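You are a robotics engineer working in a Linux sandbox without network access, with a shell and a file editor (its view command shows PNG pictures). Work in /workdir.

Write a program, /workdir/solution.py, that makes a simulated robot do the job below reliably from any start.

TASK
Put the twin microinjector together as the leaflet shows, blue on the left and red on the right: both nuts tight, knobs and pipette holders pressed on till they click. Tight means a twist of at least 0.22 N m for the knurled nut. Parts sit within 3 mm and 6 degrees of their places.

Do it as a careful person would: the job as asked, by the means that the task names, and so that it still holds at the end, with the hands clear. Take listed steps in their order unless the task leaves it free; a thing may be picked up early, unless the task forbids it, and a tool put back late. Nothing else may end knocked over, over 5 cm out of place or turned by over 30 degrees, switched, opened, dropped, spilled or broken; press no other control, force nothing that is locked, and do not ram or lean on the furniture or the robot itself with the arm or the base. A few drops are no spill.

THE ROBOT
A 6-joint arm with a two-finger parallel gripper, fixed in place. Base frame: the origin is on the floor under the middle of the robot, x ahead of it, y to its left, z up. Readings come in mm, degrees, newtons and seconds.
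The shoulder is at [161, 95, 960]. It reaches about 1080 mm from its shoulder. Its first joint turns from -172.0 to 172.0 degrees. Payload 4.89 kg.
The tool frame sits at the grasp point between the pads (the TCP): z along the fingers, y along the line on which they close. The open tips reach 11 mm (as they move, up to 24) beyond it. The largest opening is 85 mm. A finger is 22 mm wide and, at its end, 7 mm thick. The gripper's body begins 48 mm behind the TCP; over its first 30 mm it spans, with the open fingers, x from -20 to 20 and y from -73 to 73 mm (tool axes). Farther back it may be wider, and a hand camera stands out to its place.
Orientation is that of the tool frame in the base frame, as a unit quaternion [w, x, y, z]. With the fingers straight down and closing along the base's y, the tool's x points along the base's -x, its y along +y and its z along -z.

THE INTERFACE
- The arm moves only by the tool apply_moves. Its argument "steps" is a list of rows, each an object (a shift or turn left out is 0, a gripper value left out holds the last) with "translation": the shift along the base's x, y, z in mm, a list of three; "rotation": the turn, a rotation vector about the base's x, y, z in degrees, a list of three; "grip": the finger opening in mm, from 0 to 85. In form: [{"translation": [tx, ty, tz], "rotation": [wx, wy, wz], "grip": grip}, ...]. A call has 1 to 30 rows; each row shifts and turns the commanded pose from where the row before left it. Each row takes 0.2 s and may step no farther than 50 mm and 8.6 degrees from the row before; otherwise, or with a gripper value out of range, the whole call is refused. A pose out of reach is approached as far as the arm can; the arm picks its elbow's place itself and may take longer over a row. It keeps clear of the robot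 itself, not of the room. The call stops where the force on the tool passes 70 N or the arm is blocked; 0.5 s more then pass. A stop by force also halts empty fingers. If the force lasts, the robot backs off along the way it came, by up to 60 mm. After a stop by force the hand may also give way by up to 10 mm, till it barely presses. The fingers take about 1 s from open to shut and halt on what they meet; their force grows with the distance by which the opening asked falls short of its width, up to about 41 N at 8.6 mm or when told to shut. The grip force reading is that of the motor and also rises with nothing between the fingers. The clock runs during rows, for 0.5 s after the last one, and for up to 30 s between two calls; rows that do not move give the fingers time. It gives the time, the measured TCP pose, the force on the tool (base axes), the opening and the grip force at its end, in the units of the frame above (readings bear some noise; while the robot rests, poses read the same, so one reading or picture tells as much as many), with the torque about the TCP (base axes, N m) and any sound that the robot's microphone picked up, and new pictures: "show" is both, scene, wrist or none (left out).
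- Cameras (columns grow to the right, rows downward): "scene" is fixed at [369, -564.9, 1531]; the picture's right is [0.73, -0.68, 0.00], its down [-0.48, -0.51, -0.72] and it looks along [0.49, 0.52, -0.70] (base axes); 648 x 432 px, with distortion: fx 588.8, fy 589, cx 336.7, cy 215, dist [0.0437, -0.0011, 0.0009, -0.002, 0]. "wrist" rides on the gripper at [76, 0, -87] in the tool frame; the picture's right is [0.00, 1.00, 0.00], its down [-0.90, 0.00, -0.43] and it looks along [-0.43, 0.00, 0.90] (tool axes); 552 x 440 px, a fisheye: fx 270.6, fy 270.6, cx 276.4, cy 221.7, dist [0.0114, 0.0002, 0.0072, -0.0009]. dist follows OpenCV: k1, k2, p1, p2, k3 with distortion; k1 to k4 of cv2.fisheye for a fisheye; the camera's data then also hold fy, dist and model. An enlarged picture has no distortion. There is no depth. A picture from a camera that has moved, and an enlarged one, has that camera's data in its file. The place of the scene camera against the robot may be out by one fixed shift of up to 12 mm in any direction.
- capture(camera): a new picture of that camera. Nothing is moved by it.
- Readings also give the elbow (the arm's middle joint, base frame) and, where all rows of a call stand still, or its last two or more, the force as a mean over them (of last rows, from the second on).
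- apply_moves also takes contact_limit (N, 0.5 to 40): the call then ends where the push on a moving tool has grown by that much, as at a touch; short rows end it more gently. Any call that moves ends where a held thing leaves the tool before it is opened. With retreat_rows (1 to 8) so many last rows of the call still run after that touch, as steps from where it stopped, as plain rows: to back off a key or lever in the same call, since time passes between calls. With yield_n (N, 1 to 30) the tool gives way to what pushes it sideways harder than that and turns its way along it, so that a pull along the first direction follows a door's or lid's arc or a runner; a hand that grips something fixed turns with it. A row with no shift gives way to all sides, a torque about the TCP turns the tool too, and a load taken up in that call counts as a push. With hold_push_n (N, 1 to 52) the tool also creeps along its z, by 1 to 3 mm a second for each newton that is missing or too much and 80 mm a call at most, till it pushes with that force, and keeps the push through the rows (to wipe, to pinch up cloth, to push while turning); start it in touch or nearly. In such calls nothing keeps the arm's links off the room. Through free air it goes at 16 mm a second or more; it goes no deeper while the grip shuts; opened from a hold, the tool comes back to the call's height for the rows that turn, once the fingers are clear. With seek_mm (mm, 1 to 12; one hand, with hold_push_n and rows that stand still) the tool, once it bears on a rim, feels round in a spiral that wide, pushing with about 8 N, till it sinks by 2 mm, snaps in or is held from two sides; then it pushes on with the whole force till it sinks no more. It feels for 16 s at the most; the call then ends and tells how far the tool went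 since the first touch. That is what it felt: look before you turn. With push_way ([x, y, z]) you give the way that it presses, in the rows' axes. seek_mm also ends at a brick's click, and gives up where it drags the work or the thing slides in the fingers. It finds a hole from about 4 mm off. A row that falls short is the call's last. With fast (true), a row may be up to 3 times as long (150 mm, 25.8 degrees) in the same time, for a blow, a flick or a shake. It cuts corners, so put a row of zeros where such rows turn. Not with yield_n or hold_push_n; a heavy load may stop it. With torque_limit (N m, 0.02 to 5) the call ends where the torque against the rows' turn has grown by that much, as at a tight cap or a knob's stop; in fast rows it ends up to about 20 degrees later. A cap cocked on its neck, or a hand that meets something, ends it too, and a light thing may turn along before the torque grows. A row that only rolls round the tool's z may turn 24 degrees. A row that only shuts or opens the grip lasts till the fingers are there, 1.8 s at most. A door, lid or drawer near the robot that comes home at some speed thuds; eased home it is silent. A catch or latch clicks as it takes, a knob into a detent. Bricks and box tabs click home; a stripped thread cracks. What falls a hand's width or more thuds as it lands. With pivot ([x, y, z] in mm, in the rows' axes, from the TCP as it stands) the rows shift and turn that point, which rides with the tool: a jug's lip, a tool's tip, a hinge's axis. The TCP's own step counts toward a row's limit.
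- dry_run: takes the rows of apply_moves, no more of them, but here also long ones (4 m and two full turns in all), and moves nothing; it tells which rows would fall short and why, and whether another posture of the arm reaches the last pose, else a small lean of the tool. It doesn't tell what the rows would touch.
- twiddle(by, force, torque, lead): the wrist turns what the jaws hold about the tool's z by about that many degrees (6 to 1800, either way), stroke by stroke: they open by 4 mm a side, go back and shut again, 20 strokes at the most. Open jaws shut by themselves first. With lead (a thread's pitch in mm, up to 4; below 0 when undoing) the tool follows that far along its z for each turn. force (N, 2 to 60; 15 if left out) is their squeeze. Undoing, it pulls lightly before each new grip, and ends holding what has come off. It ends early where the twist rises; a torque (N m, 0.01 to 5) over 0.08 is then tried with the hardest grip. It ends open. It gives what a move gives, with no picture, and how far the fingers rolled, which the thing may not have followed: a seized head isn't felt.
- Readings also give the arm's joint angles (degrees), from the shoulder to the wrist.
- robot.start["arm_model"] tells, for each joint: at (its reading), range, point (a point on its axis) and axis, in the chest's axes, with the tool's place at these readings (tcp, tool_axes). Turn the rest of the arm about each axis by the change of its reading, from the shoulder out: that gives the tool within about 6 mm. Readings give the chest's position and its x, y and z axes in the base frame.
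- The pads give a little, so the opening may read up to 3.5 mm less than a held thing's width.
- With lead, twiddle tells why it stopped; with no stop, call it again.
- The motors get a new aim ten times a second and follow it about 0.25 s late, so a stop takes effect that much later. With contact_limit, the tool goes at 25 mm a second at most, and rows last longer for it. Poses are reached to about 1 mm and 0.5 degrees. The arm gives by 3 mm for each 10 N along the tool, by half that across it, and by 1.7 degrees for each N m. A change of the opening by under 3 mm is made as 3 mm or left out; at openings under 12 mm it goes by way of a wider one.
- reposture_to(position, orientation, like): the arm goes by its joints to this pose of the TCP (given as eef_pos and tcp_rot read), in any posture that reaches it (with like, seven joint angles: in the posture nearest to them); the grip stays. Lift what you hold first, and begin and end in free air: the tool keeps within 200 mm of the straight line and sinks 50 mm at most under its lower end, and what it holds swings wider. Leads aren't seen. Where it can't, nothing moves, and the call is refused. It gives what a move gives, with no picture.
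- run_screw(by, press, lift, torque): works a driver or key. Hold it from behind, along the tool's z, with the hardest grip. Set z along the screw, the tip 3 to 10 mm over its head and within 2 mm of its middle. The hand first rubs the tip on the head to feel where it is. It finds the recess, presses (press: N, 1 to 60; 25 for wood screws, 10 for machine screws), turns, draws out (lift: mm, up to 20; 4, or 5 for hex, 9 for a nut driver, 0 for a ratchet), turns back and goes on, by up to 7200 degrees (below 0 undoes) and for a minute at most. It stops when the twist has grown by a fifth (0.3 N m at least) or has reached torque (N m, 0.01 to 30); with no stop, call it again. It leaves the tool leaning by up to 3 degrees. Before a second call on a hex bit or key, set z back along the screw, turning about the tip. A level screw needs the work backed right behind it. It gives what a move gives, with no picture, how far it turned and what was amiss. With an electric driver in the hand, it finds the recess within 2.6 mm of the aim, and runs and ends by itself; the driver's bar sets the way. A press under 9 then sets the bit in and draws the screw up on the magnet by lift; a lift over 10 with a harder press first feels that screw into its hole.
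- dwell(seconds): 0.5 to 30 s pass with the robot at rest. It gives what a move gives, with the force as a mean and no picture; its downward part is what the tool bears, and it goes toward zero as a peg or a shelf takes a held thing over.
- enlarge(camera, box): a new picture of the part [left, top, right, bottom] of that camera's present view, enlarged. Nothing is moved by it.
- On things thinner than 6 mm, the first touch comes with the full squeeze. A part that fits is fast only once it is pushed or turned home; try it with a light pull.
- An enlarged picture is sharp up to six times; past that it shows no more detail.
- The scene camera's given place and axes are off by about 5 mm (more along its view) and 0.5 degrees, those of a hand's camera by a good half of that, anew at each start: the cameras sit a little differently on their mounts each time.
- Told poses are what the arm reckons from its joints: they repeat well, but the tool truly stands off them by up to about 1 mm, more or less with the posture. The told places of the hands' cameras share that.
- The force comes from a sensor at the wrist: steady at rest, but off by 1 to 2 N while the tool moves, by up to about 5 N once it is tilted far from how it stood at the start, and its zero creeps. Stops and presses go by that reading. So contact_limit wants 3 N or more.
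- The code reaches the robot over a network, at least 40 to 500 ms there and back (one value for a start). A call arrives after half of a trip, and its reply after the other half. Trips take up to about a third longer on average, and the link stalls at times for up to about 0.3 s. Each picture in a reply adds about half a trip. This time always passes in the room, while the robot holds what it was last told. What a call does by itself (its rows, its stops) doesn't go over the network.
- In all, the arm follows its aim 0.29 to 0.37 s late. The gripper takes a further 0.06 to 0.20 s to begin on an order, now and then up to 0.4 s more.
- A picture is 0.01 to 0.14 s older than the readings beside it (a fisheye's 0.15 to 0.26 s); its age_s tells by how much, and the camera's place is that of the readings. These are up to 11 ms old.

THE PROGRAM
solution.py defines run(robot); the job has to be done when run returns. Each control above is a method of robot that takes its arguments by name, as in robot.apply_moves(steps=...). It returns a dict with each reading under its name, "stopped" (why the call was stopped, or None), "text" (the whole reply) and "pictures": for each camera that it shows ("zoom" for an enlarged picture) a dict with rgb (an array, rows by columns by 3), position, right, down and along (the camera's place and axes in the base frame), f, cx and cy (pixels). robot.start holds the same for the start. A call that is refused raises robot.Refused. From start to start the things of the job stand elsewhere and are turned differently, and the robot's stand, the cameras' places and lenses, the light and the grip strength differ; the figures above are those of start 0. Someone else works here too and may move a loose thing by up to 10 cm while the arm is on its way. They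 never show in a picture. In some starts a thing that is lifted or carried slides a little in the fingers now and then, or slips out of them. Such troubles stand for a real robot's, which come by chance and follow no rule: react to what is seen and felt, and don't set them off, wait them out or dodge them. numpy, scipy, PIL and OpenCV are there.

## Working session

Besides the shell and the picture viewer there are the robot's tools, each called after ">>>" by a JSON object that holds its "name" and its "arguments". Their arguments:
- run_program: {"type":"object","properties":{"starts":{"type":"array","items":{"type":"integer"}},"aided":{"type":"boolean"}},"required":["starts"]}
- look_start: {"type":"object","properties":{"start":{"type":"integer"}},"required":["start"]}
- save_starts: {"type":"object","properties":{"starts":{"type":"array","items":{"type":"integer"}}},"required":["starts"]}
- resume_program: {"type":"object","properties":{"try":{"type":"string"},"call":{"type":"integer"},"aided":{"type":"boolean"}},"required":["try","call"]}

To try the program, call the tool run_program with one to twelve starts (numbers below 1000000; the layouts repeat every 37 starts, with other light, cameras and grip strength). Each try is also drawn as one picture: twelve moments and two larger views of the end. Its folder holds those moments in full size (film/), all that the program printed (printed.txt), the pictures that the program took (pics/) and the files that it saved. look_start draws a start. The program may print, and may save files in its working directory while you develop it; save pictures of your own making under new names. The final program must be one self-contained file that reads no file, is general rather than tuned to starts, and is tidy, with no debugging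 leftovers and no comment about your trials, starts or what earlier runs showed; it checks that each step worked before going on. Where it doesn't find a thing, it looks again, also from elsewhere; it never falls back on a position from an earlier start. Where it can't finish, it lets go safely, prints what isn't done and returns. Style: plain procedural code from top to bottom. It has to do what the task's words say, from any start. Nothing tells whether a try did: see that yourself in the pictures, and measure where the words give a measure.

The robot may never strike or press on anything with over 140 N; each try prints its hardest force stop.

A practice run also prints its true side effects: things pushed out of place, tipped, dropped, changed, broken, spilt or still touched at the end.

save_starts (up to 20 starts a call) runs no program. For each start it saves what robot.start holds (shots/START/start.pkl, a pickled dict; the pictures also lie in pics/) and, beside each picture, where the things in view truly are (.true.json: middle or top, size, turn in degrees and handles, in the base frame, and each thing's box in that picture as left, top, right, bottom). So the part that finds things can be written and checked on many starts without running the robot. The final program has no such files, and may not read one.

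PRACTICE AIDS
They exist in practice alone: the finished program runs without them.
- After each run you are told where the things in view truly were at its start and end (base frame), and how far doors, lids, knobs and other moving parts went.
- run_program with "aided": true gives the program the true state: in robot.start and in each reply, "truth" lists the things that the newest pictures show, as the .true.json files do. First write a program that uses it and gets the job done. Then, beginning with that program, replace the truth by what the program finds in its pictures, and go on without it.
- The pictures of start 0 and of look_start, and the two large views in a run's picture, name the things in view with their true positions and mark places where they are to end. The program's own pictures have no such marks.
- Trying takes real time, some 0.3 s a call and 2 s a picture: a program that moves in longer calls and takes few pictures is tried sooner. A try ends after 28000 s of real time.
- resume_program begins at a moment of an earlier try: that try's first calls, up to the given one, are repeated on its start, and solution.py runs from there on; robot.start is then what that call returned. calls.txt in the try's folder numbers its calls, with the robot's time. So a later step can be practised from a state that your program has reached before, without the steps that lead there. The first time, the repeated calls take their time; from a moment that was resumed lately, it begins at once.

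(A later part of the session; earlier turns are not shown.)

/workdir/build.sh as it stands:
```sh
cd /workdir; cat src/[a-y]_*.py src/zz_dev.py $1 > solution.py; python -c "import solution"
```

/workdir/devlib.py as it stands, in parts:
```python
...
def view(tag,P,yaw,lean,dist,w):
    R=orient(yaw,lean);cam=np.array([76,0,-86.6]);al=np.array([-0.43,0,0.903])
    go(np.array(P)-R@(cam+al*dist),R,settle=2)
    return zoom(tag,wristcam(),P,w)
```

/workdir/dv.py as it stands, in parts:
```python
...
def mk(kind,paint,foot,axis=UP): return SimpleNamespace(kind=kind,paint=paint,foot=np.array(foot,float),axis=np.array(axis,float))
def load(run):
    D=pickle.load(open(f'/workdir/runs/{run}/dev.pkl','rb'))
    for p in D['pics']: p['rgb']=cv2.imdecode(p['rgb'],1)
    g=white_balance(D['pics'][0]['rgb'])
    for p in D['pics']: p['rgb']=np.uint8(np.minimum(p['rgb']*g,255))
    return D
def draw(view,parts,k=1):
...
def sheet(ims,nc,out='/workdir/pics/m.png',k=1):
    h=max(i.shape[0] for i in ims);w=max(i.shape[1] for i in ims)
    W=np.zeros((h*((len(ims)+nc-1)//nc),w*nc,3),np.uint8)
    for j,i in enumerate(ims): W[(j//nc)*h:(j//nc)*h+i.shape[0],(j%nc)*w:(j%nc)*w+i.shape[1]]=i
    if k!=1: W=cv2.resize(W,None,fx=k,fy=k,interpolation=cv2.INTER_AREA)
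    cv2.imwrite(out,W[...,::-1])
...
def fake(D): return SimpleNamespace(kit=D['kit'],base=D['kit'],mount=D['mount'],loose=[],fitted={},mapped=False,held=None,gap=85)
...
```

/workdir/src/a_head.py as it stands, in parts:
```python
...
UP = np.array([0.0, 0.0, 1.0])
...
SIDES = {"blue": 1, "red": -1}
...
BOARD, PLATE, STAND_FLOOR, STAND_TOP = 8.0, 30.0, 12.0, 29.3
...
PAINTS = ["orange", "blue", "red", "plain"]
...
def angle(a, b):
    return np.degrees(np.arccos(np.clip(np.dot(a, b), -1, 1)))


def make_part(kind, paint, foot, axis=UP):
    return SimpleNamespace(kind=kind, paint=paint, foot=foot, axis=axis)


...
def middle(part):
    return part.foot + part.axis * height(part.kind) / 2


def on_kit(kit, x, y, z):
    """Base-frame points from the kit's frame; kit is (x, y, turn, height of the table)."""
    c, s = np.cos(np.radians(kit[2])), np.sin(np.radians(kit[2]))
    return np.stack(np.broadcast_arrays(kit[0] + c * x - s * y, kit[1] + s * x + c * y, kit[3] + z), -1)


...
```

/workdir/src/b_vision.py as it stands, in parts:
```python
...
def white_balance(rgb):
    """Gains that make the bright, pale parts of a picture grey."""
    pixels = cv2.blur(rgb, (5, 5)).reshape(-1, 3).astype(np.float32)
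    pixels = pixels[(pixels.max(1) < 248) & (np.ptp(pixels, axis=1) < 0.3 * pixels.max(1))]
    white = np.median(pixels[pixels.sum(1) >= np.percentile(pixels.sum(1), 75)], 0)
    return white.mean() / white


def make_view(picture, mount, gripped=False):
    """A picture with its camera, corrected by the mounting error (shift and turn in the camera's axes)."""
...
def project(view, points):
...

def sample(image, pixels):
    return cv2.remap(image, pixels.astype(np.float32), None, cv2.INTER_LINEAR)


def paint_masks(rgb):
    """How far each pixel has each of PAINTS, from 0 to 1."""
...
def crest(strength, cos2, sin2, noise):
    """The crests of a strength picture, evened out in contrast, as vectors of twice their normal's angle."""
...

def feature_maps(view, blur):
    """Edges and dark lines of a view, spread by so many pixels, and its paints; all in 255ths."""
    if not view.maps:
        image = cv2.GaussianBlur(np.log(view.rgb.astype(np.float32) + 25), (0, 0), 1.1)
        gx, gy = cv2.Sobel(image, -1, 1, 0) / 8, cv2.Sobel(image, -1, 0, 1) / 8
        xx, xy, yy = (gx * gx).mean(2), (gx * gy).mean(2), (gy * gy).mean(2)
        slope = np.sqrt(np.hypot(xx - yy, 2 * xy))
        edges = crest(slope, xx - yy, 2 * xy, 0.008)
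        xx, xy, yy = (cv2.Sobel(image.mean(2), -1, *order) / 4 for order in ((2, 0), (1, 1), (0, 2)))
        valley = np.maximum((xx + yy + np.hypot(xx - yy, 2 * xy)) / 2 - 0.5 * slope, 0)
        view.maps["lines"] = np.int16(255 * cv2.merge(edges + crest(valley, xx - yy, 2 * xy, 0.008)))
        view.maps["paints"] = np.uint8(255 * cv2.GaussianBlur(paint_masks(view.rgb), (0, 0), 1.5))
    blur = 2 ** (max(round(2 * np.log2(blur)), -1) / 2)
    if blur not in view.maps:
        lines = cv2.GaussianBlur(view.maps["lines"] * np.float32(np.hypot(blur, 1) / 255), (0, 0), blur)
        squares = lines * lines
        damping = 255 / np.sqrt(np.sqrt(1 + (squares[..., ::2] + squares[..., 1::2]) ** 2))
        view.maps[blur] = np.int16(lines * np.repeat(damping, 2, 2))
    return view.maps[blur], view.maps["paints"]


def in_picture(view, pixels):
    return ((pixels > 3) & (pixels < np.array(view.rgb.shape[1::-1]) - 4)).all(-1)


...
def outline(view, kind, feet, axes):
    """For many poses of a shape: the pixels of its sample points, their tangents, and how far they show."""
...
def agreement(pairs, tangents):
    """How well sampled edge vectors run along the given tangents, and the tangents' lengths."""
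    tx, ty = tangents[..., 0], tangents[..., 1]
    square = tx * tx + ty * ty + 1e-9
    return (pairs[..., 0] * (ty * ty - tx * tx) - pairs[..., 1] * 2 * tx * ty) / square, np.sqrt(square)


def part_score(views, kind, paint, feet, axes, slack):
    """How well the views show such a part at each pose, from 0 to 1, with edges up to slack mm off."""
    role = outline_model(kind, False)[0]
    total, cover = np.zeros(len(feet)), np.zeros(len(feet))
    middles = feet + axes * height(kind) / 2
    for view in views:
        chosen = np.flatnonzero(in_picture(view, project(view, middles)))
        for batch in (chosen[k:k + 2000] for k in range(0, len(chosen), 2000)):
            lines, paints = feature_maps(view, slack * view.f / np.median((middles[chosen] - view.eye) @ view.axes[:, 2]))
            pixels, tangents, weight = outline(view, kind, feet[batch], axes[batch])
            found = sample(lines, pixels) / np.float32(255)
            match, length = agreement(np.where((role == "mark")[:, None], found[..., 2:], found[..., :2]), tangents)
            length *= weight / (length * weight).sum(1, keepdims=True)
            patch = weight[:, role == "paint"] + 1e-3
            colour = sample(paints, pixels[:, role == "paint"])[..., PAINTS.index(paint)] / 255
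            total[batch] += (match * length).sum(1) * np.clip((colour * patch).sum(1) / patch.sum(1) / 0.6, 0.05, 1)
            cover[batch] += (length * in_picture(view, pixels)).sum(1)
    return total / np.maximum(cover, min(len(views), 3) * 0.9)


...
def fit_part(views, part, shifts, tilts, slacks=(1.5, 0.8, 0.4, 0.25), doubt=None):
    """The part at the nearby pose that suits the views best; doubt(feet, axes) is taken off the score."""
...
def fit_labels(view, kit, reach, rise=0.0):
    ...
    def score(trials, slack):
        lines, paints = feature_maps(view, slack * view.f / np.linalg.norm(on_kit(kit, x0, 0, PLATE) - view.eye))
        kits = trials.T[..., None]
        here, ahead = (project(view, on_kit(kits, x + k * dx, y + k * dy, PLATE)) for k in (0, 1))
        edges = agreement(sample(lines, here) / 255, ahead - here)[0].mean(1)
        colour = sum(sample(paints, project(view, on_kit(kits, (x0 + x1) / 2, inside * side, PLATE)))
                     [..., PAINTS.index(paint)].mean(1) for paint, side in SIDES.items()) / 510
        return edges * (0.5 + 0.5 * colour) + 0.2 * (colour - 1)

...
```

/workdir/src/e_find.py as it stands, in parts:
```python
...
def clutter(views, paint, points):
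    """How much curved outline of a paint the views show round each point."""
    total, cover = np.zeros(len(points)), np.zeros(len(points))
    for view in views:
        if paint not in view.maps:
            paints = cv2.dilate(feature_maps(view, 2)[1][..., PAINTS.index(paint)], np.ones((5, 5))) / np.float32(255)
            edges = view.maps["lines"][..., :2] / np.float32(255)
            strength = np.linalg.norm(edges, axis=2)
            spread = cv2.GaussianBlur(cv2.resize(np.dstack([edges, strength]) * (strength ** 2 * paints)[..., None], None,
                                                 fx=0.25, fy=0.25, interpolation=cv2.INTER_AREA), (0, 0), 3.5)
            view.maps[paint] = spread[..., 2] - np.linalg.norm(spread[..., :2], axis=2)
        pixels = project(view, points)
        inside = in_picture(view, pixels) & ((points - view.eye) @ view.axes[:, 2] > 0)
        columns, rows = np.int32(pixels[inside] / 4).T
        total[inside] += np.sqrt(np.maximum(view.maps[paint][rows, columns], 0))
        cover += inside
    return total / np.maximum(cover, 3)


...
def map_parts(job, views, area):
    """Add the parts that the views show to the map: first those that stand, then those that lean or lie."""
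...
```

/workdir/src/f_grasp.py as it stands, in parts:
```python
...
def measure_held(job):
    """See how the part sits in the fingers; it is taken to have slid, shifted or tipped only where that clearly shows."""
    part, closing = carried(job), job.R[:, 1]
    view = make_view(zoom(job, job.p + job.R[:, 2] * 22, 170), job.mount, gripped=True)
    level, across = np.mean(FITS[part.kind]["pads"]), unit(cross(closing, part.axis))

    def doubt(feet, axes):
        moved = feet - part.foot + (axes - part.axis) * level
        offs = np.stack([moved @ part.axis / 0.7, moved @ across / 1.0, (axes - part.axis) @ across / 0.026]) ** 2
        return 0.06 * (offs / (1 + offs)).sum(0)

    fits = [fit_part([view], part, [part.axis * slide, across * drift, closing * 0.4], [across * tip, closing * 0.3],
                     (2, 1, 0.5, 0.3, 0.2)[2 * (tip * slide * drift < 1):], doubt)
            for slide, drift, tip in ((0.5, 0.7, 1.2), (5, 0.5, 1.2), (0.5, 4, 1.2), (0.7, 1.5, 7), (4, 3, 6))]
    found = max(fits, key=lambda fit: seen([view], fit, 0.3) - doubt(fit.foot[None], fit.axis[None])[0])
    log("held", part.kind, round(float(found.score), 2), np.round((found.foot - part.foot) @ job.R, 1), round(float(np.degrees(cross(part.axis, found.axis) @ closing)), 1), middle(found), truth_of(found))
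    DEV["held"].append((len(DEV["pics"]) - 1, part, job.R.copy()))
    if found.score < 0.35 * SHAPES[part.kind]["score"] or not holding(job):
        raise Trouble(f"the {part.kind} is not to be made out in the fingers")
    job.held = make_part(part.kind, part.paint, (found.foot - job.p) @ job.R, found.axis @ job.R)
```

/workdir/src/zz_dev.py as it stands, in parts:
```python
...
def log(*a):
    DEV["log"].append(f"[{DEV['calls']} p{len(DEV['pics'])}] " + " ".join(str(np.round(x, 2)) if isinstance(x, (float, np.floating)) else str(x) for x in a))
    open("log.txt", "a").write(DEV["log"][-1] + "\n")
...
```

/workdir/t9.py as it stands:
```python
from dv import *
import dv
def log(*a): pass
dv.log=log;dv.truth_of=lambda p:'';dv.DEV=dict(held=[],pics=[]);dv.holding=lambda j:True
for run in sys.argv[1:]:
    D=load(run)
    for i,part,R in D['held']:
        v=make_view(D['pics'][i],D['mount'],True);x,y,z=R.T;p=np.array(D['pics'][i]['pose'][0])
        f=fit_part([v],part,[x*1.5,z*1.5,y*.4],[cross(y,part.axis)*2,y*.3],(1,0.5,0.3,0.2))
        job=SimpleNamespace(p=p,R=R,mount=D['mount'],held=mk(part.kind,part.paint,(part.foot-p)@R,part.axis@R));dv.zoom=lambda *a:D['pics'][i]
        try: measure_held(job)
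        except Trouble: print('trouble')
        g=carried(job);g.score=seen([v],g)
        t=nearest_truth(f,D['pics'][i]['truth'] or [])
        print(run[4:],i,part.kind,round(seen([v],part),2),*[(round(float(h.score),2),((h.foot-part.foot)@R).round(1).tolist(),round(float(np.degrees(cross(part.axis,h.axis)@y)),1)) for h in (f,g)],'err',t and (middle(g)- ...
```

```bash
cd /workdir && cat > t12.py <<'E'
from dv import *
D=load('019_start8')
for i,part,R in D['held']:
    if part.kind!='barrel': continue
    v=make_view(D['pics'][i],D['mount'],True)
    s=np.arange(-12,9,.5)
    for slack in (1,.6,.3):
        best=np.max([part_score([v],part.kind,part.paint,part.foot+s[:,None]*part.axis+R[:,1]*dy+R[:,0]*dx,np.tile(part.axis,(len(s),1)),slack) for dy in (0,.3,.6) for dx in (-.4,0,.4)],0)
        print(i,slack,(best*100).astype(int))
    ims=[draw(v,[mk('barrel','plain',part.foot+k*part.axis,part.axis)]) for k in (-4.25,2.3)]
sheet([v.rgb]+ims,3)
E
python t12.py
```

```text
43 1 [21 21 21 19 14  9  4  4  9 15 22 29 33 33 32 30 25 19 14 15 19 25 32 39 42 42 41 38 32 25 20 16 16 20 25 30 32 32 32 29 23 17]
43 0.6 [23 23 23 19 12  4  0  0  3  8 16 26 32 32 32 28 19 11  6  8 11 17 25 35 41 41 41 35 25 17 13 10  9 12 18 26 30 31 31 25 16  9]
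43 0.3 [24 24 24 16  4 -1  0  0  0  1  5 17 31 31 31 20  7  2  3  3  4  4 11 25 40 41 39 25 11  6  5  4  4  5  7 16 28 29 29 15  5  2]
48 1 [10 15 20 25 28 29 29 28 27 23 19 17 20 25 31 37 41 41 40 39 36 31 26 21 20 24 29 33 35 35 35 33 29 23 18 15 16 19 23 26 28 28]
48 0.6 [ 2  7 14 22 28 29 28 28 24 18 12  9 12 17 26 35 41 40 40 39 33 26 19 14 11 16 23 30 34 34 34 31 24 16 11  7  8 12 17 23 26 26]
48 0.3 [-2  0  4 15 27 27 27 26 17  6  3  2  3  6 13 26 41 39 37 35 24 14  9  7  4  6 10 20 32 31 29 26 15  7  3  2  3  4  7 15 24 23]
```

View /workdir/pics/m.png

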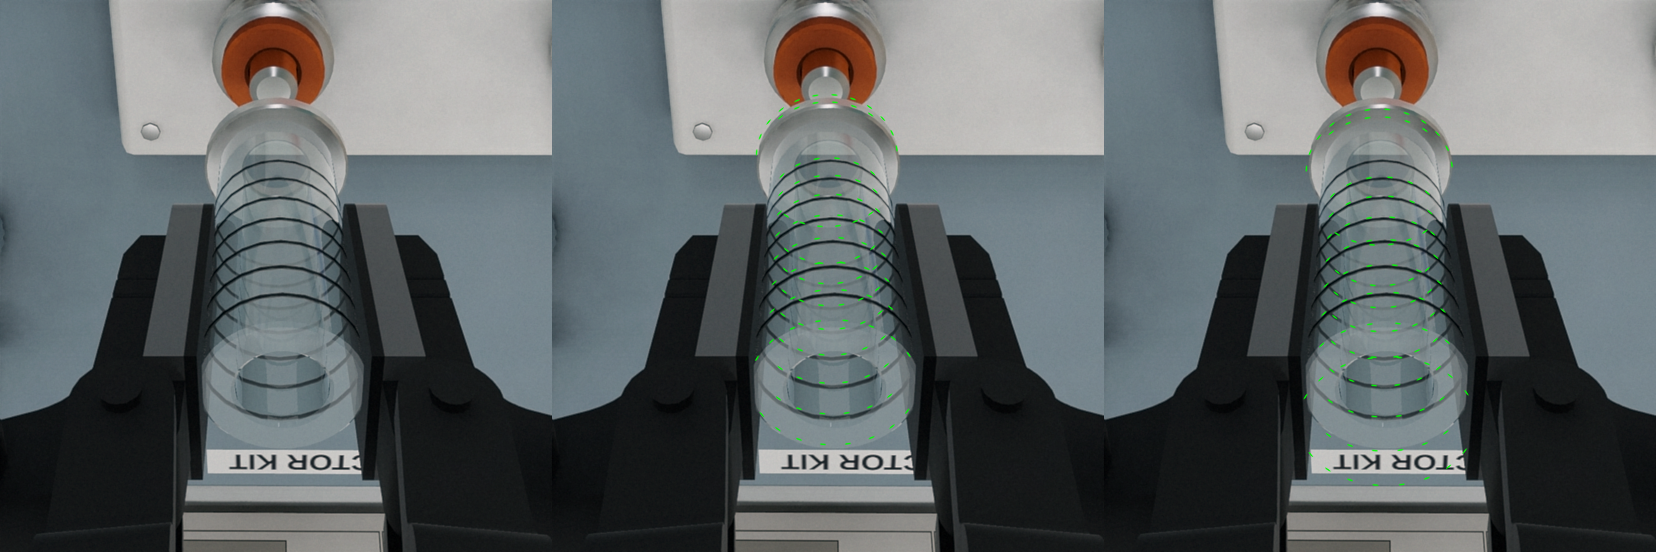

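```bash
cd /workdir && python - <<'E'
import re
s=open('src/f_grasp.py').read()
old=s[s.index("    fits = [fit_part([view], part, [part.axis * slide"):s.index("    found = max(fits")]
new='''    feet = part.foot + part.axis * np.arange(-14, 8, 0.5)[:, None]
    scores = part_score([view], part.kind, part.paint, feet, np.tile(part.axis, (len(feet), 1)), 0.8)
    slid = make_part(part.kind, part.paint, feet[np.argmax(scores)], part.axis)
    fits = [fit_part([view], start, [part.axis * slide, across * drift, closing * 0.4], [across * tip, closing * 0.3],
                     (2, 1, 0.5, 0.3, 0.2)[2 * (tip * slide * drift < 1):], doubt)
            for start, slide, drift, tip in ((part, 0.5, 0.7, 1.2), (slid, 1.5, 0.7, 1.2), (part, 0.5, 4, 1.2),
                                             (part, 0.7, 1.5, 7), (part, 4, 3, 6))]
'''
s=s.replace(old,new)
open('src/f_grasp.py','w').write(s)
E
python t9.py 019_start8 019_start11 019_start5 017_start17 017_start9 019_start46 019_start1 019_start6 2>&1 | awk '{print}' | python -c "
import sys,re
for l in sys.stdin:
    m=re.search(r'\) \(([\d.]+), \[(.*?)\], (.*?)\) err (.*)',l)
    if not m: print(l.strip()); continue
    v=eval(m.group(2))
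    e=re.findall(r'-?[\d.]+',m.group(4))
    big=max(map(abs,v))>1.5 or (len(e)>2 and abs(float(e[2]))>1.5)
    if big: print(l.strip()[:200])
"
```

```text
start8 48 barrel 0.09 (0.42, [-0.5, 0.3, 4.2], 0.3) (0.42, [-0.4, 0.3, 3.9], 0.2) err [0.3 1.3 0.4] 0
start9 52 barrel 0.21 (0.41, [-0.8, 0.1, 2.3], -0.6) (0.41, [-0.6, 0.1, 2.1], -0.6) err [ 0.2 -0.7  0.2] 1
start9 79 knob 0.25 (0.62, [-0.7, 0.0, 3.2], 0.6) (0.62, [-0.6, 0.0, 3.0], 0.6) err [ 0.9 -1.2 -1.1] 1
start9 80 knob 0.53 (0.61, [1.0, -0.5, -0.8], 0.3) (0.61, [0.5, -0.6, -0.2], -0.0) err [ 1.1 -1.3 -1.8] 1
```

```bash
cd /workdir && ls runs | tail -12 && grep -h -A1 -E "pre ring" runs/01[79]*/log.txt | grep -v "^--" | grep -v "pre ring" | cut -c1-120; grep -h -B3 "held ring" runs/01[79]*/log.txt | grep " grip " | cut -c1-60; cat st.py; tail -qn1 runs/019*/log.txt
```

```text
015_start18
016_start12
017_start1
017_start17
017_start5
017_start9
019_start1
019_start11
019_start46
019_start5
019_start6
019_start8
[153 p75] grip 25.3 4.0 [0.35 0.04 1.61] [-0.36 -0.2   0.05] [-0.38  0.   25.62]
[176 p80] grip 25.3 3.8 [-0.17 -0.18  1.13] [-0.39  0.54  1.08] [-0.75 -0.   26.5 ]
[75 p36] grip 25.2 2.8 [-0.06 -0.58  0.86] [ 0.28 -0.02  0.34] [ 0.38  0.   25.77]
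[97 p41] grip 25.2 4.9 [ 0.26 -0.61  0.37] [ 0.12 -0.31  1.06] [-9.49 -0.   27.94]
[77 p37] grip 25.5 5.0 [ 0.35 -0.8  -0.16] [-0.21 -0.18 -0.62] [-0.6   0.   24.94]
[106 p42] grip 25.3 3.1 [ 0.02 -0.21  0.37] [-0.22 -0.35  0.51] [ 0.41  0.   25.94]
[81 p39] grip 25.3 4.1 [0.32 0.17 1.53] [-0.26  0.37  0.3 ] [-0.12 -0.   25.81]
[103 p44] grip 25.3 4.0 [-0.05 -0.24  1.35] [-0.29  0.16  0.74] [-0.27  0.   26.18]
[81 p39] grip 25.2 5.0 [-1.58  1.41  0.49] [-0.26  0.19  0.3 ] [ 8.96 -0.   27.33]
[111 p44] grip 25.2 7.4 [-1.32  2.66  0.03] [0.13 0.36 0.65] [ 0.48 -0.   25.89]
[75 p36] grip 25.5 4.8 [-0.26  0.52  0.81] [-0.13 -0.45 -0.22] [ 0.05  0.   25.13]
[96 p41] grip 25.2 4.0 [-0.22  0.37  0.4 ] [0.43 0.28 0.92] [-0.55 -0.   26.35]
[69 p33] grip 25.5 4.7 [-0.21  0.06  0.26] [0.72 0.06 0.63] [ 0.43  0.   26.06]
[98 p38] grip 25.5 4.2 [-0.15 -0.15  0.4 ] [-0.01 -0.36  0.43] [-0.07  0.   25.86]
[69 p33] grip 25.9 4.3 [-0.03 -0.53  1.41] [0.88 0.21 1.12] [ 0.93 -0.   26.55]
[91 p38] grip 25.9 4.5 [0.75 0.21 0.83] [-0.74  0.5  -0.18] [-0.74 -0.   25.25]
[69 p33] STOP apply_moves stopped in row 1: the held thing left the tool; the commanded pose is now the measured one 
[93 p38] STOP apply_moves stopped in row 1: the held thing left the tool; the commanded pose is now the measured one 
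[153 p75] grip 25.3 4.0 [0.35 0.04 1.61] [-0.36 -0.2   0.05]
[176 p80] grip 25.3 3.8 [-0.17 -0.18  1.13] [-0.39  0.54  1.
[75 p36] grip 25.2 2.8 [-0.06 -0.58  0.86] [ 0.28 -0.02  0.3
[97 p41] grip 25.2 4.9 [ 0.26 -0.61  0.37] [ 0.12 -0.31  1.0
[77 p37] grip 25.5 5.0 [ 0.35 -0.8  -0.16] [-0.21 -0.18 -0.6
[106 p42] grip 25.3 3.1 [ 0.02 -0.21  0.37] [-0.22 -0.35  0.
[81 p39] grip 25.3 4.1 [0.32 0.17 1.53] [-0.26  0.37  0.3 ] 
[103 p44] grip 25.3 4.0 [-0.05 -0.24  1.35] [-0.29  0.16  0.
[81 p39] grip 25.2 5.0 [-1.58  1.41  0.49] [-0.26  0.19  0.3
[111 p44] grip 25.2 7.4 [-1.32  2.66  0.03] [0.13 0.36 0.65]
[75 p36] grip 25.5 4.8 [-0.26  0.52  0.81] [-0.13 -0.45 -0.2
[96 p41] grip 25.2 4.0 [-0.22  0.37  0.4 ] [0.43 0.28 0.92] 
[69 p33] grip 25.5 4.7 [-0.21  0.06  0.26] [0.72 0.06 0.63] 
[98 p38] grip 25.5 4.2 [-0.15 -0.15  0.4 ] [-0.01 -0.36  0.4
[69 p33] grip 25.9 4.3 [-0.03 -0.53  1.41] [0.88 0.21 1.12] 
[91 p38] grip 25.9 4.5 [0.75 0.21 0.83] [-0.74  0.5  -0.18] 
[69 p33] grip 25.9 8.7 [0.04 0.29 0.29] [ 0.26  0.65 -0.01] 
import re,sys,glob,numpy as np
S={}
def vec(t): return np.array(t.split(),float)
for d in sorted(sum((glob.glob(f'runs/{a}*') for a in sys.argv[1:]),[])):
    kind=None
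    for l in open(d+'/log.txt'):
        m=re.match(r'\[\d+ p\d+\] (\S+) (.*)',l)
        if not m: continue
        w,r=m.groups();V=[vec(t) for t in re.findall(r'\[([-\d. e]+)\]',r)];T=r.split()
        if w=='====': kind=T[0]
        add=lambda k,v:S.setdefault(k,{}).setdefault(kind,[]).append(v)
        if w=='pre': add('pre score',float(T[1]));add('pre shift',np.linalg.norm(V[0]))
        if w=='held':
            add('held score',float(T[1]));add('held shift',np.linalg.norm(V[0]))
            if np.linalg.norm(V[0])>1.5: print(d,l.strip()[:150])
        if w=='inspect': add('insp score',float(T[2]));add('insp z',V[0][2]);add('insp xy',np.linalg.norm(V[0][:2]));add('insp tilt',float(r.split(']')[1].split()[0]))
        if w=='play': add('play score',float(T[1]));add('play',np.linalg.norm(V[0]))
        if w=='base': add('base score',float(T[0]));add('base shift',np.linalg.norm(V[0][:2]))
        if w=='grip': add('gap',float(T[0]));add('grip force',float(T[1]))
        if w=='aim': add('aim tries',float(T[0]))
        if w=='pushed': add('pushed z',V[0][2]);add('pushed xy',np.linalg.norm(V[0][:2]))
for k,v in S.items(): print('%-11s'%k,'  '.join('%s %.2f/%.2f/%.2f'%(n[:3],min(x),np.median(x),max(x)) for n,x in v.items()))
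[408 p104] real 1841.12 cpu 45.01 sim 948.8
[450 p106] real 1978.23 cpu 72.92 sim 990.8
[403 p101] real 1816.95 cpu 46.76 sim 881.4
[434 p100] real 1849.43 cpu 44.33 sim 935.9
[426 p100] real 1886.16 cpu 46.32 sim 960.4
[408 p98] real 1754.54 cpu 47.93 sim 895.4
```

```bash
cd /workdir && sh build.sh
```

```text
(no output)
```

>>> {"name": "run_program", "arguments": {"starts": [0,2,3,4,7,10,13,14,16,20,23,21], "aided": true}}

```text
start 0: the simulator could not run this start; take another

start 2: the program did not end by itself; ended at 103 s after 64 calls; force stops 0; side effects: none; picture: runs/020_start2/film.png
truly, at the start (base frame, mm): seal ring middle [694.0, 103.0, 747.0], turned 178.0 degrees; injector barrel middle [781.0, 188.0, 774.0], turned -66.0 degrees; blue piston middle [857.0, 89.0, 774.0], turned 33.0 degrees; seal ring middle [873.0, -355.0, 747.0], turned -109.0 degrees; injector barrel middle [708.0, -323.0, 774.0], turned 142.0 degrees; red piston middle [613.0, -390.0, 774.0], turned -70.0 degrees; knurled nut middle [720.0, 291.0, 756.0], turned 57.0 degrees; blue knob middle [837.0, 192.0, 752.0], turned -171.0 degrees; blue pipette holder middle [785.0, 235.0, 793.0], turned -90.0 degrees; knurled nut middle [766.0, -249.0, 756.0], turned 127.0 degrees; red knob middle [733.0, -465.0, 751.0], turned 160.0 degrees; red pipette holder middle [755.0, -320.0, 793.0], turned -90.0 degrees
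truly, at the end (base frame, mm): seal ring middle [694.0, 103.0, 747.0], turned 178.0 degrees; injector barrel middle [781.0, 188.0, 774.0], turned -66.0 degrees; blue piston middle [857.0, 89.0, 774.0], turned 33.0 degrees; seal ring middle [873.0, -355.0, 747.0], turned -109.0 degrees; injector barrel middle [708.0, -323.0, 774.0], turned 142.0 degrees; red piston middle [613.0, -390.0, 774.0], turned -70.0 degrees; knurled nut middle [720.0, 291.0, 756.0], turned 57.0 degrees; blue knob middle [837.0, 192.0, 752.0], turned -171.0 degrees; blue pipette holder middle [785.0, 235.0, 793.0], turned -90.0 degrees; knurled nut middle [766.0, -249.0, 756.0], turned 127.0 degrees; red knob middle [733.0, -465.0, 751.0], turned 160.0 degrees; red pipette holder middle [755.0, -320.0, 793.0], turned -90.0 degrees; injector kit board middle [725.0, -80.0, 761.0], turned -90.0 degrees; injector base middle [650.0, -80.0, 771.0], turned -90.0 degrees

start 3: the simulator could not run this start; take another

start 4: the simulator could not run this start; take another

start 7: the simulator could not run this start; take another

start 10: the simulator could not run this start; take another

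start 13: the simulator could not run this start; take another

start 14: the simulator could not run this start; take another

start 16: the simulator could not run this start; take another

start 20: the simulator could not run this start; take another

start 23: the simulator could not run this start; take another

start 21: the simulator could not run this start; take another
```

```bash
cd /workdir && free -m && df -h /workdir /tmp | cat && nproc && ls runs | tail -14 && ls -la runs/020_start2 && cat runs/020_start2/printed.txt | tail; tail -5 runs/020_start2/log.txt; tail -3 runs/020_start2/calls.txt; du -sh runs; ps aux --sort=-%mem | head -8 | cut -c1-160
```

```text
               total        used        free      shared  buff/cache   available
Mem:            3984         282        3801          13          50        3702
Swap:              0           0           0
Filesystem      Size  Used Avail Use% Mounted on
/dev/vda        252G  2.9G   79G   4% /
/dev/vda        252G  2.9G   79G   4% /
2
019_start6
019_start8
020_start0
020_start10
020_start13
020_start14
020_start16
020_start2
020_start20
020_start21
020_start23
020_start3
020_start4
020_start7
total 1392
drwxr-xr-x  4 agent agent    4096 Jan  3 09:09 .
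drwxr-xr-x 41 agent agent    4096 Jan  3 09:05 ..
-rw-r--r--  1 agent agent    1266 Jan  1  1970 calls.txt
drwxr-xr-x  2 agent agent    4096 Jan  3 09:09 film
-rw-r--r--  1 agent agent 1331416 Jan  1  1970 film.png
-rw-r--r--  1 agent agent     432 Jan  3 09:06 log.txt
drwxr-xr-x  2 agent agent    4096 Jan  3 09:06 pics
-rw-r--r--  1 agent agent       0 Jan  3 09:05 printed.txt
-rw-r--r--  1 agent agent   65094 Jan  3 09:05 solution.py
[63 p32]   cand ring orange 0.56 [ 221.82 -275.38   12.  ] 0
[63 p32]   cand ring orange 0.56 [ 221.81 -275.39   12.  ] 0
[63 p32]   cand knob blue 0.43 [187.18 271.5   17.  ] 0
[63 p32]   cand knob blue 0.04 [159.84 289.4   16.17] 13
[63 p32]   cand knob red 0.47 [  81.88 -385.29   15.25] 22
62 89.0 s apply_moves
63 89.1 s enlarge
64 102.8 s apply_moves
1.4G	runs
USER       PID %CPU %MEM    VSZ   RSS TTY      STAT START   TIME COMMAND
root         1  0.2  0.3  65868 13816 ?        S<Ll 03:12   1:05 /process_api --firecracker-init --addr 0.0.0.0:2024 --max-ws-buffer-size 32768 --block-local-co
agent     6731  0.0  0.1   7112  4236 ?        R    09:29   0:00 ps aux --sort=-%mem
agent     6733  0.0  0.0   7696  3384 ?        S    09:29   0:00 cut -c1-160
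agent     6715  0.0  0.0   6076  3288 ?        S    09:29   0:00 bash /dev/fd/3
agent      450  0.0  0.0   6076  3216 ?        Ss   03:12   0:00 bash /dev/fd/3
agent     6732  0.0  0.0   7696  3200 ?        S    09:29   0:00 head -8
```

```bash
cd /workdir && (dmesg 2>&1 | grep -i -E "oom|killed" | tail -5); for d in runs/020*; do echo "$d $(ls $d | tr '\n' ' ') $(tail -n1 $d/log.txt 2>/dev/null | cut -c1-60)"; done; cat t3.py
```

```text
runs/020_start0 log.txt pics printed.txt solution.py  [15 p8] cal [799.92 -30.92  -0.05 734.91] [ 2.1  -2.05 -3.04
runs/020_start10 log.txt pics printed.txt solution.py  [15 p8] cal [700.   -29.87   0.04 735.03] [ 0.76 -1.38 -1.02
runs/020_start13 log.txt pics printed.txt solution.py  [63 p32]   cand knob blue 0.15 [-43.23  31.64  25.99] 65
runs/020_start14 log.txt pics printed.txt solution.py  [69 p35]   cand knob blue 0.06 [-44.67  30.58  26.22] 27
runs/020_start16 log.txt pics printed.txt solution.py  [15 p8] cal [799.03 -80.11  -0.05 734.98] [ 1.59 -0.75 -0.76
runs/020_start2 calls.txt film film.png log.txt pics printed.txt solution.py  [63 p32]   cand knob red 0.47 [  81.88 -385.29   15.25] 22
runs/020_start20 log.txt pics printed.txt solution.py  [15 p8] cal [750.72 -81.3   -0.02 735.1 ] [-1.95  1.67  1.63
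runs/020_start21 log.txt pics printed.txt solution.py  [15 p8] cal [750.03 -79.84  -0.04 735.14] [-2.03  1.44  2.43
runs/020_start23 log.txt pics printed.txt solution.py  [71 p37]   cand ring orange 0.35 [192.58 360.28  12.  ] 0
runs/020_start3 log.txt pics printed.txt solution.py  [15 p8] cal [699.99 -30.76   0.01 734.95] [-2.06  0.48 -1.11
runs/020_start4 log.txt pics printed.txt solution.py  [15 p8] cal [750.32 -30.9   -0.07 735.17] [-2.32 -1.47  6.6 
runs/020_start7 log.txt pics printed.txt solution.py  [63 p32]   cand knob blue 0.05 [-45.1   31.01  27.02] 26
from dv import *
for run in sys.argv[1:]:
    D=load(run);job=fake(D);V=[make_view(p,D['mount']) for p in D['pics'][D['first']:D['first']+24]]
    t=time.time();map_parts(job,V,((-160,290),(-480,480)));print(run,time.time()-t,len(job.loose))
    truth=sum((p['truth'] or [] for p in D['pics'][D['first']:D['first']+24]),[])
    for p in job.loose:
        t=nearest_truth(p,truth);print(p.kind,p.paint,round(p.score,2),middle(p)-t['centre'],round(angle(p.axis,UP),1),t['tilt'])
```

```bash
cd /workdir && cat > t13.py <<'E'
from dv import *
import dv,resource
dv.log=lambda *a:None
dv.close_look=lambda job,part:part
def rss(): return resource.getrusage(resource.RUSAGE_SELF).ru_maxrss/1024
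D=pickle.load(open(f'/workdir/runs/{sys.argv[1]}/dev.pkl','rb'))
P=D['pics'][D['first']:D['first']+24]
g=white_balance(cv2.imdecode(D['pics'][0]['rgb'],1))
for p in P: p['rgb']=np.uint8(np.minimum(cv2.imdecode(p['rgb'],1)*g,255))
del D['pics']
print('before',rss())
job=fake(D);V=[make_view(p,D['mount']) for p in P]
t=time.time();map_parts(job,V,((-160,290),(-480,480)));print(time.time()-t,len(job.loose),'peak MB',rss())
print({k:(m.shape,m.dtype.name) for k,m in V[0].maps.items()}, sum(m.nbytes for v in V for m in v.maps.values())/1e6)
for p in job.loose: print(p.kind,p.paint,round(p.score,2),middle(p),round(angle(p.axis,UP),1))
E
python t13.py 019_start1
```

```text
before 148.84765625
22.48081350326538 12 peak MB 627.69140625
{'lines': ((552, 552, 4), 'int16'), 'paints': ((552, 552, 4), 'uint8'), 2.0: ((552, 552, 4), 'int16'), 'orange': ((138, 138), 'float32'), 4.0: ((552, 552, 4), 'int16'), 2.8284271247461903: ((552, 552, 4), 'int16'), 1.4142135623730951: ((552, 552, 4), 'int16'), 1.0: ((552, 552, 4), 'int16'), 'blue': ((138, 138), 'float32'), 'red': ((138, 138), 'float32'), 0.7071067811865476: ((552, 552, 4), 'int16'), 'plain': ((138, 138), 'float32')} 446.086656
ring orange 0.6 [ 686.61 -331.44  746.92] 0.0
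ring orange 0.55 [ 662.17 -155.44  743.57] 21.9
knob blue 0.56 [800.44 154.41 751.92] 0.0
knob red 0.51 [ 899.25 -409.57  751.92] 0.0
piston blue 0.34 [959.52 246.07 773.92] 0.0
piston red 0.34 [ 953.34 -375.72  773.92] 0.0
holder blue 0.4 [884.75 235.11 792.92] 0.0
holder red 0.38 [ 854.75 -319.75  792.92] 0.0
nut plain 0.45 [784.69 309.97 753.84] 18.4
nut plain 0.42 [ 848.68 -155.67  756.42] 0.0
barrel plain 0.27 [ 738.54 -455.34  773.92] 0.0
barrel plain 0.21 [957.64 -69.72 773.92] 0.0
```

```bash
cd /workdir && python - <<'E'
s=open('src/b_vision.py').read()
old=s[s.index("def feature_maps(view, blur):"):s.index("def in_picture(")]
new='''def feature_maps(view):
    """The edges and dark lines of a view, in 127ths, and its paints, in 255ths."""
    if not view.maps:
        image = cv2.GaussianBlur(np.log(view.rgb.astype(np.float32) + 25), (0, 0), 1.1)
        gx, gy = cv2.Sobel(image, -1, 1, 0) / 8, cv2.Sobel(image, -1, 0, 1) / 8
        xx, xy, yy = (gx * gx).mean(2), (gx * gy).mean(2), (gy * gy).mean(2)
        slope = np.sqrt(np.hypot(xx - yy, 2 * xy))
        edges = crest(slope, xx - yy, 2 * xy, 0.008)
        xx, xy, yy = (cv2.Sobel(image.mean(2), -1, *order) / 4 for order in ((2, 0), (1, 1), (0, 2)))
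        valley = np.maximum((xx + yy + np.hypot(xx - yy, 2 * xy)) / 2 - 0.5 * slope, 0)
        view.maps["lines"] = np.int8(np.rint(127 * cv2.merge(edges + crest(valley, xx - yy, 2 * xy, 0.008))))
        view.maps["paints"] = np.uint8(255 * cv2.GaussianBlur(paint_masks(view.rgb), (0, 0), 1.5)[::2, ::2])
    return view.maps["lines"], view.maps["paints"]


def lines_at(view, pixels, blur):
    """The edge and dark-line vectors at some pixels, spread by blur pixels. The maps are kept in bytes to save memory."""
    blur = 2 ** (max(round(2 * np.log2(blur)), -1) / 2)
    step = 2 if blur > 1.5 else 1
    if blur not in view.maps:
        lines = cv2.GaussianBlur(feature_maps(view)[0] * np.float32(np.hypot(blur, 1) / 127), (0, 0), blur)[::step, ::step]
        squares = lines * lines
        damping = 127 / np.sqrt(np.sqrt(1 + (squares[..., ::2] + squares[..., 1::2]) ** 2))
        view.maps[blur] = np.uint8(128.5 + lines * np.repeat(damping, 2, 2))
    return (sample(view.maps[blur], pixels / step, 128) - np.float32(128)) / 127


def paint_at(view, pixels, paint):
    return sample(feature_maps(view)[1], pixels / 2)[..., PAINTS.index(paint)] / 255


'''
s=s.replace(old,new)
s=s.replace('''def sample(image, pixels):
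    return cv2.remap(image, pixels.astype(np.float32), None, cv2.INTER_LINEAR)''','''def sample(image, pixels, outside=0):
    return cv2.remap(image, pixels.astype(np.float32), None, cv2.INTER_LINEAR, borderValue=(outside,) * 4)''')
s=s.replace('''            lines, paints = feature_maps(view, slack * view.f / np.median((middles[chosen] - view.eye) @ view.axes[:, 2]))
            pixels, tangents, weight = outline(view, kind, feet[batch], axes[batch])
            found = sample(lines, pixels) / np.float32(255)
''','''            pixels, tangents, weight = outline(view, kind, feet[batch], axes[batch])
            found = lines_at(view, pixels, slack * view.f / np.median((middles[chosen] - view.eye) @ view.axes[:, 2]))
''')
s=s.replace('''colour = sample(paints, pixels[:, role == "paint"])[..., PAINTS.index(paint)] / 255''','''colour = paint_at(view, pixels[:, role == "paint"], paint)''')
old=s[s.index("        lines, paints = feature_maps(view, slack * view.f / np.linalg.norm(on_kit"):s.index("        return edges * (0.5 + 0.5 * colour)")]
new='''        blur = slack * view.f / np.linalg.norm(on_kit(kit, x0, 0, PLATE) - view.eye)
        kits = trials.T[..., None]
        here, ahead = (project(view, on_kit(kits, x + k * dx, y + k * dy, PLATE)) for k in (0, 1))
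        edges = agreement(lines_at(view, here, blur), ahead - here)[0].mean(1)
        colour = sum(paint_at(view, project(view, on_kit(kits, (x0 + x1) / 2, inside * side, PLATE)), paint).mean(1)
                     for paint, side in SIDES.items()) / 2
'''
s=s.replace(old,new)
open('src/b_vision.py','w').write(s)
s=open('src/e_find.py').read()
old=s[s.index("            paints = cv2.dilate(feature_maps"):s.index("            view.maps[paint] = spread")]
new='''            lines, paints = feature_maps(view)
            edges = lines[::2, ::2, :2] / np.float32(127)
            strength = np.linalg.norm(edges, axis=2)
            weight = strength ** 2 * cv2.dilate(paints[..., PAINTS.index(paint)], np.ones((3, 3))) / 255
            spread = cv2.GaussianBlur(np.dstack([edges, strength]) * weight[..., None], (0, 0), 7)[::2, ::2]
'''
s=s.replace(old,new)
open('src/e_find.py','w').write(s)
E
grep -n "feature_maps" src/*.py t*.py | cut -c1-100; python t13.py 019_start1
```

```text
src/b_vision.py:55:def feature_maps(view):
src/b_vision.py:75:        lines = cv2.GaussianBlur(feature_maps(view)[0] * np.float32(np.hypot(blur
src/b_vision.py:83:    return sample(feature_maps(view)[1], pixels / 2)[..., PAINTS.index(paint)] / 
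src/e_find.py:26:            lines, paints = feature_maps(view)
t11.py:8:        out.append(agreement(sample(feature_maps(v,.7)[0],p[None])[...,:2]/255,t[None])[0].
t7.py:19:        lines,_=feature_maps(v,.7);F=frame_along(p.axis);eye=(v.eye-p.foot)@F;a0=np.arctan2
before 148.94921875
20.007771492004395 12 peak MB 337.67578125
{'lines': ((552, 552, 4), 'int8'), 'paints': ((276, 276, 4), 'uint8'), 'orange': ((138, 138), 'float32'), 4.0: ((276, 276, 4), 'uint8'), 2.8284271247461903: ((276, 276, 4), 'uint8'), 1.4142135623730951: ((552, 552, 4), 'uint8'), 1.0: ((552, 552, 4), 'uint8'), 0.7071067811865476: ((552, 552, 4), 'uint8'), 'blue': ((138, 138), 'float32'), 'red': ((138, 138), 'float32'), 2.0: ((276, 276, 4), 'uint8'), 'plain': ((138, 138), 'float32')} 152.656704
ring orange 0.6 [ 686.62 -331.44  746.92] 0.0
ring orange 0.55 [ 662.17 -155.44  743.56] 21.9
knob blue 0.56 [800.44 154.41 751.92] 0.0
knob red 0.52 [ 899.26 -409.56  751.92] 0.0
piston blue 0.34 [959.5  246.09 773.92] 0.0
piston red 0.34 [ 953.38 -375.73  773.92] 0.0
holder blue 0.4 [884.75 235.11 792.92] 0.0
holder red 0.38 [ 854.75 -319.75  792.92] 0.0
nut plain 0.45 [784.7  309.97 753.84] 18.4
nut plain 0.42 [ 848.68 -155.67  756.42] 0.0
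barrel plain 0.28 [ 738.54 -455.34  773.92] 0.0
barrel plain 0.21 [957.63 -69.71 773.92] 0.0
```

```bash
cd /workdir && for r in 019_start46 019_start6 019_start8 019_start11; do python t13.py $r | grep -v "^{" | awk 'NR==2{print} NR>2{printf "%s %s; ", substr($1,1,3), $3} END{print ""}'; done; python t9.py 019_start8 | cut -c1-150 | head -5; sh build.sh
```

```text
22.733404636383057 12 peak MB 341.22265625
rin 0.53; rin 0.48; kno 0.53; kno 0.49; pis 0.4; pis 0.41; hol 0.41; hol 0.37; nut 0.47; nut 0.42; bar 0.28; bar 0.27; 
23.285117864608765 12 peak MB 342.44921875
rin 0.58; rin 0.55; kno 0.54; kno 0.56; pis 0.42; pis 0.39; hol 0.4; hol 0.42; nut 0.48; nut 0.48; bar 0.28; bar 0.27; 
23.126864910125732 12 peak MB 342.6875
rin 0.62; rin 0.51; kno 0.56; kno 0.52; pis 0.38; pis 0.35; hol 0.41; hol 0.37; nut 0.48; nut 0.43; bar 0.29; bar 0.24; 
46.107179164886475 12 peak MB 359.53125
rin 0.56; rin 0.53; kno 0.52; kno 0.52; pis 0.42; pis 0.33; hol 0.38; hol 0.38; nut 0.48; nut 0.41; bar 0.28; bar 0.29; 
start8 33 ring 0.53 (0.57, [-0.3, 0.3, -0.1], -0.1) (0.57, [-0.3, 0.3, -0.1], -0.1) err [0.4 1.  0.1] 0
start8 38 ring 0.56 (0.57, [0.1, 0.2, -0.2], -0.2) (0.57, [-0.0, 0.2, -0.0], -0.2) err [-0.2  0.8 -0.4] 0
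start8 43 barrel 0.36 (0.42, [-0.1, 0.6, -0.4], 0.1) (0.42, [-0.2, 0.6, -0.2], 0.1) err [ 0.6  0.9 -0.2] 1
start8 48 barrel 0.09 (0.42, [-0.5, 0.3, 4.2], 0.3) (0.42, [-0.4, 0.4, 3.9], 0.2) err [0.3 1.3 0.4] 0
start8 53 nut 0.55 (0.61, [-0.2, 0.2, -0.1], 0.1) (0.61, [-0.2, 0.2, -0.1], 0.1) err [0.4 0.5 0.2] 0
```

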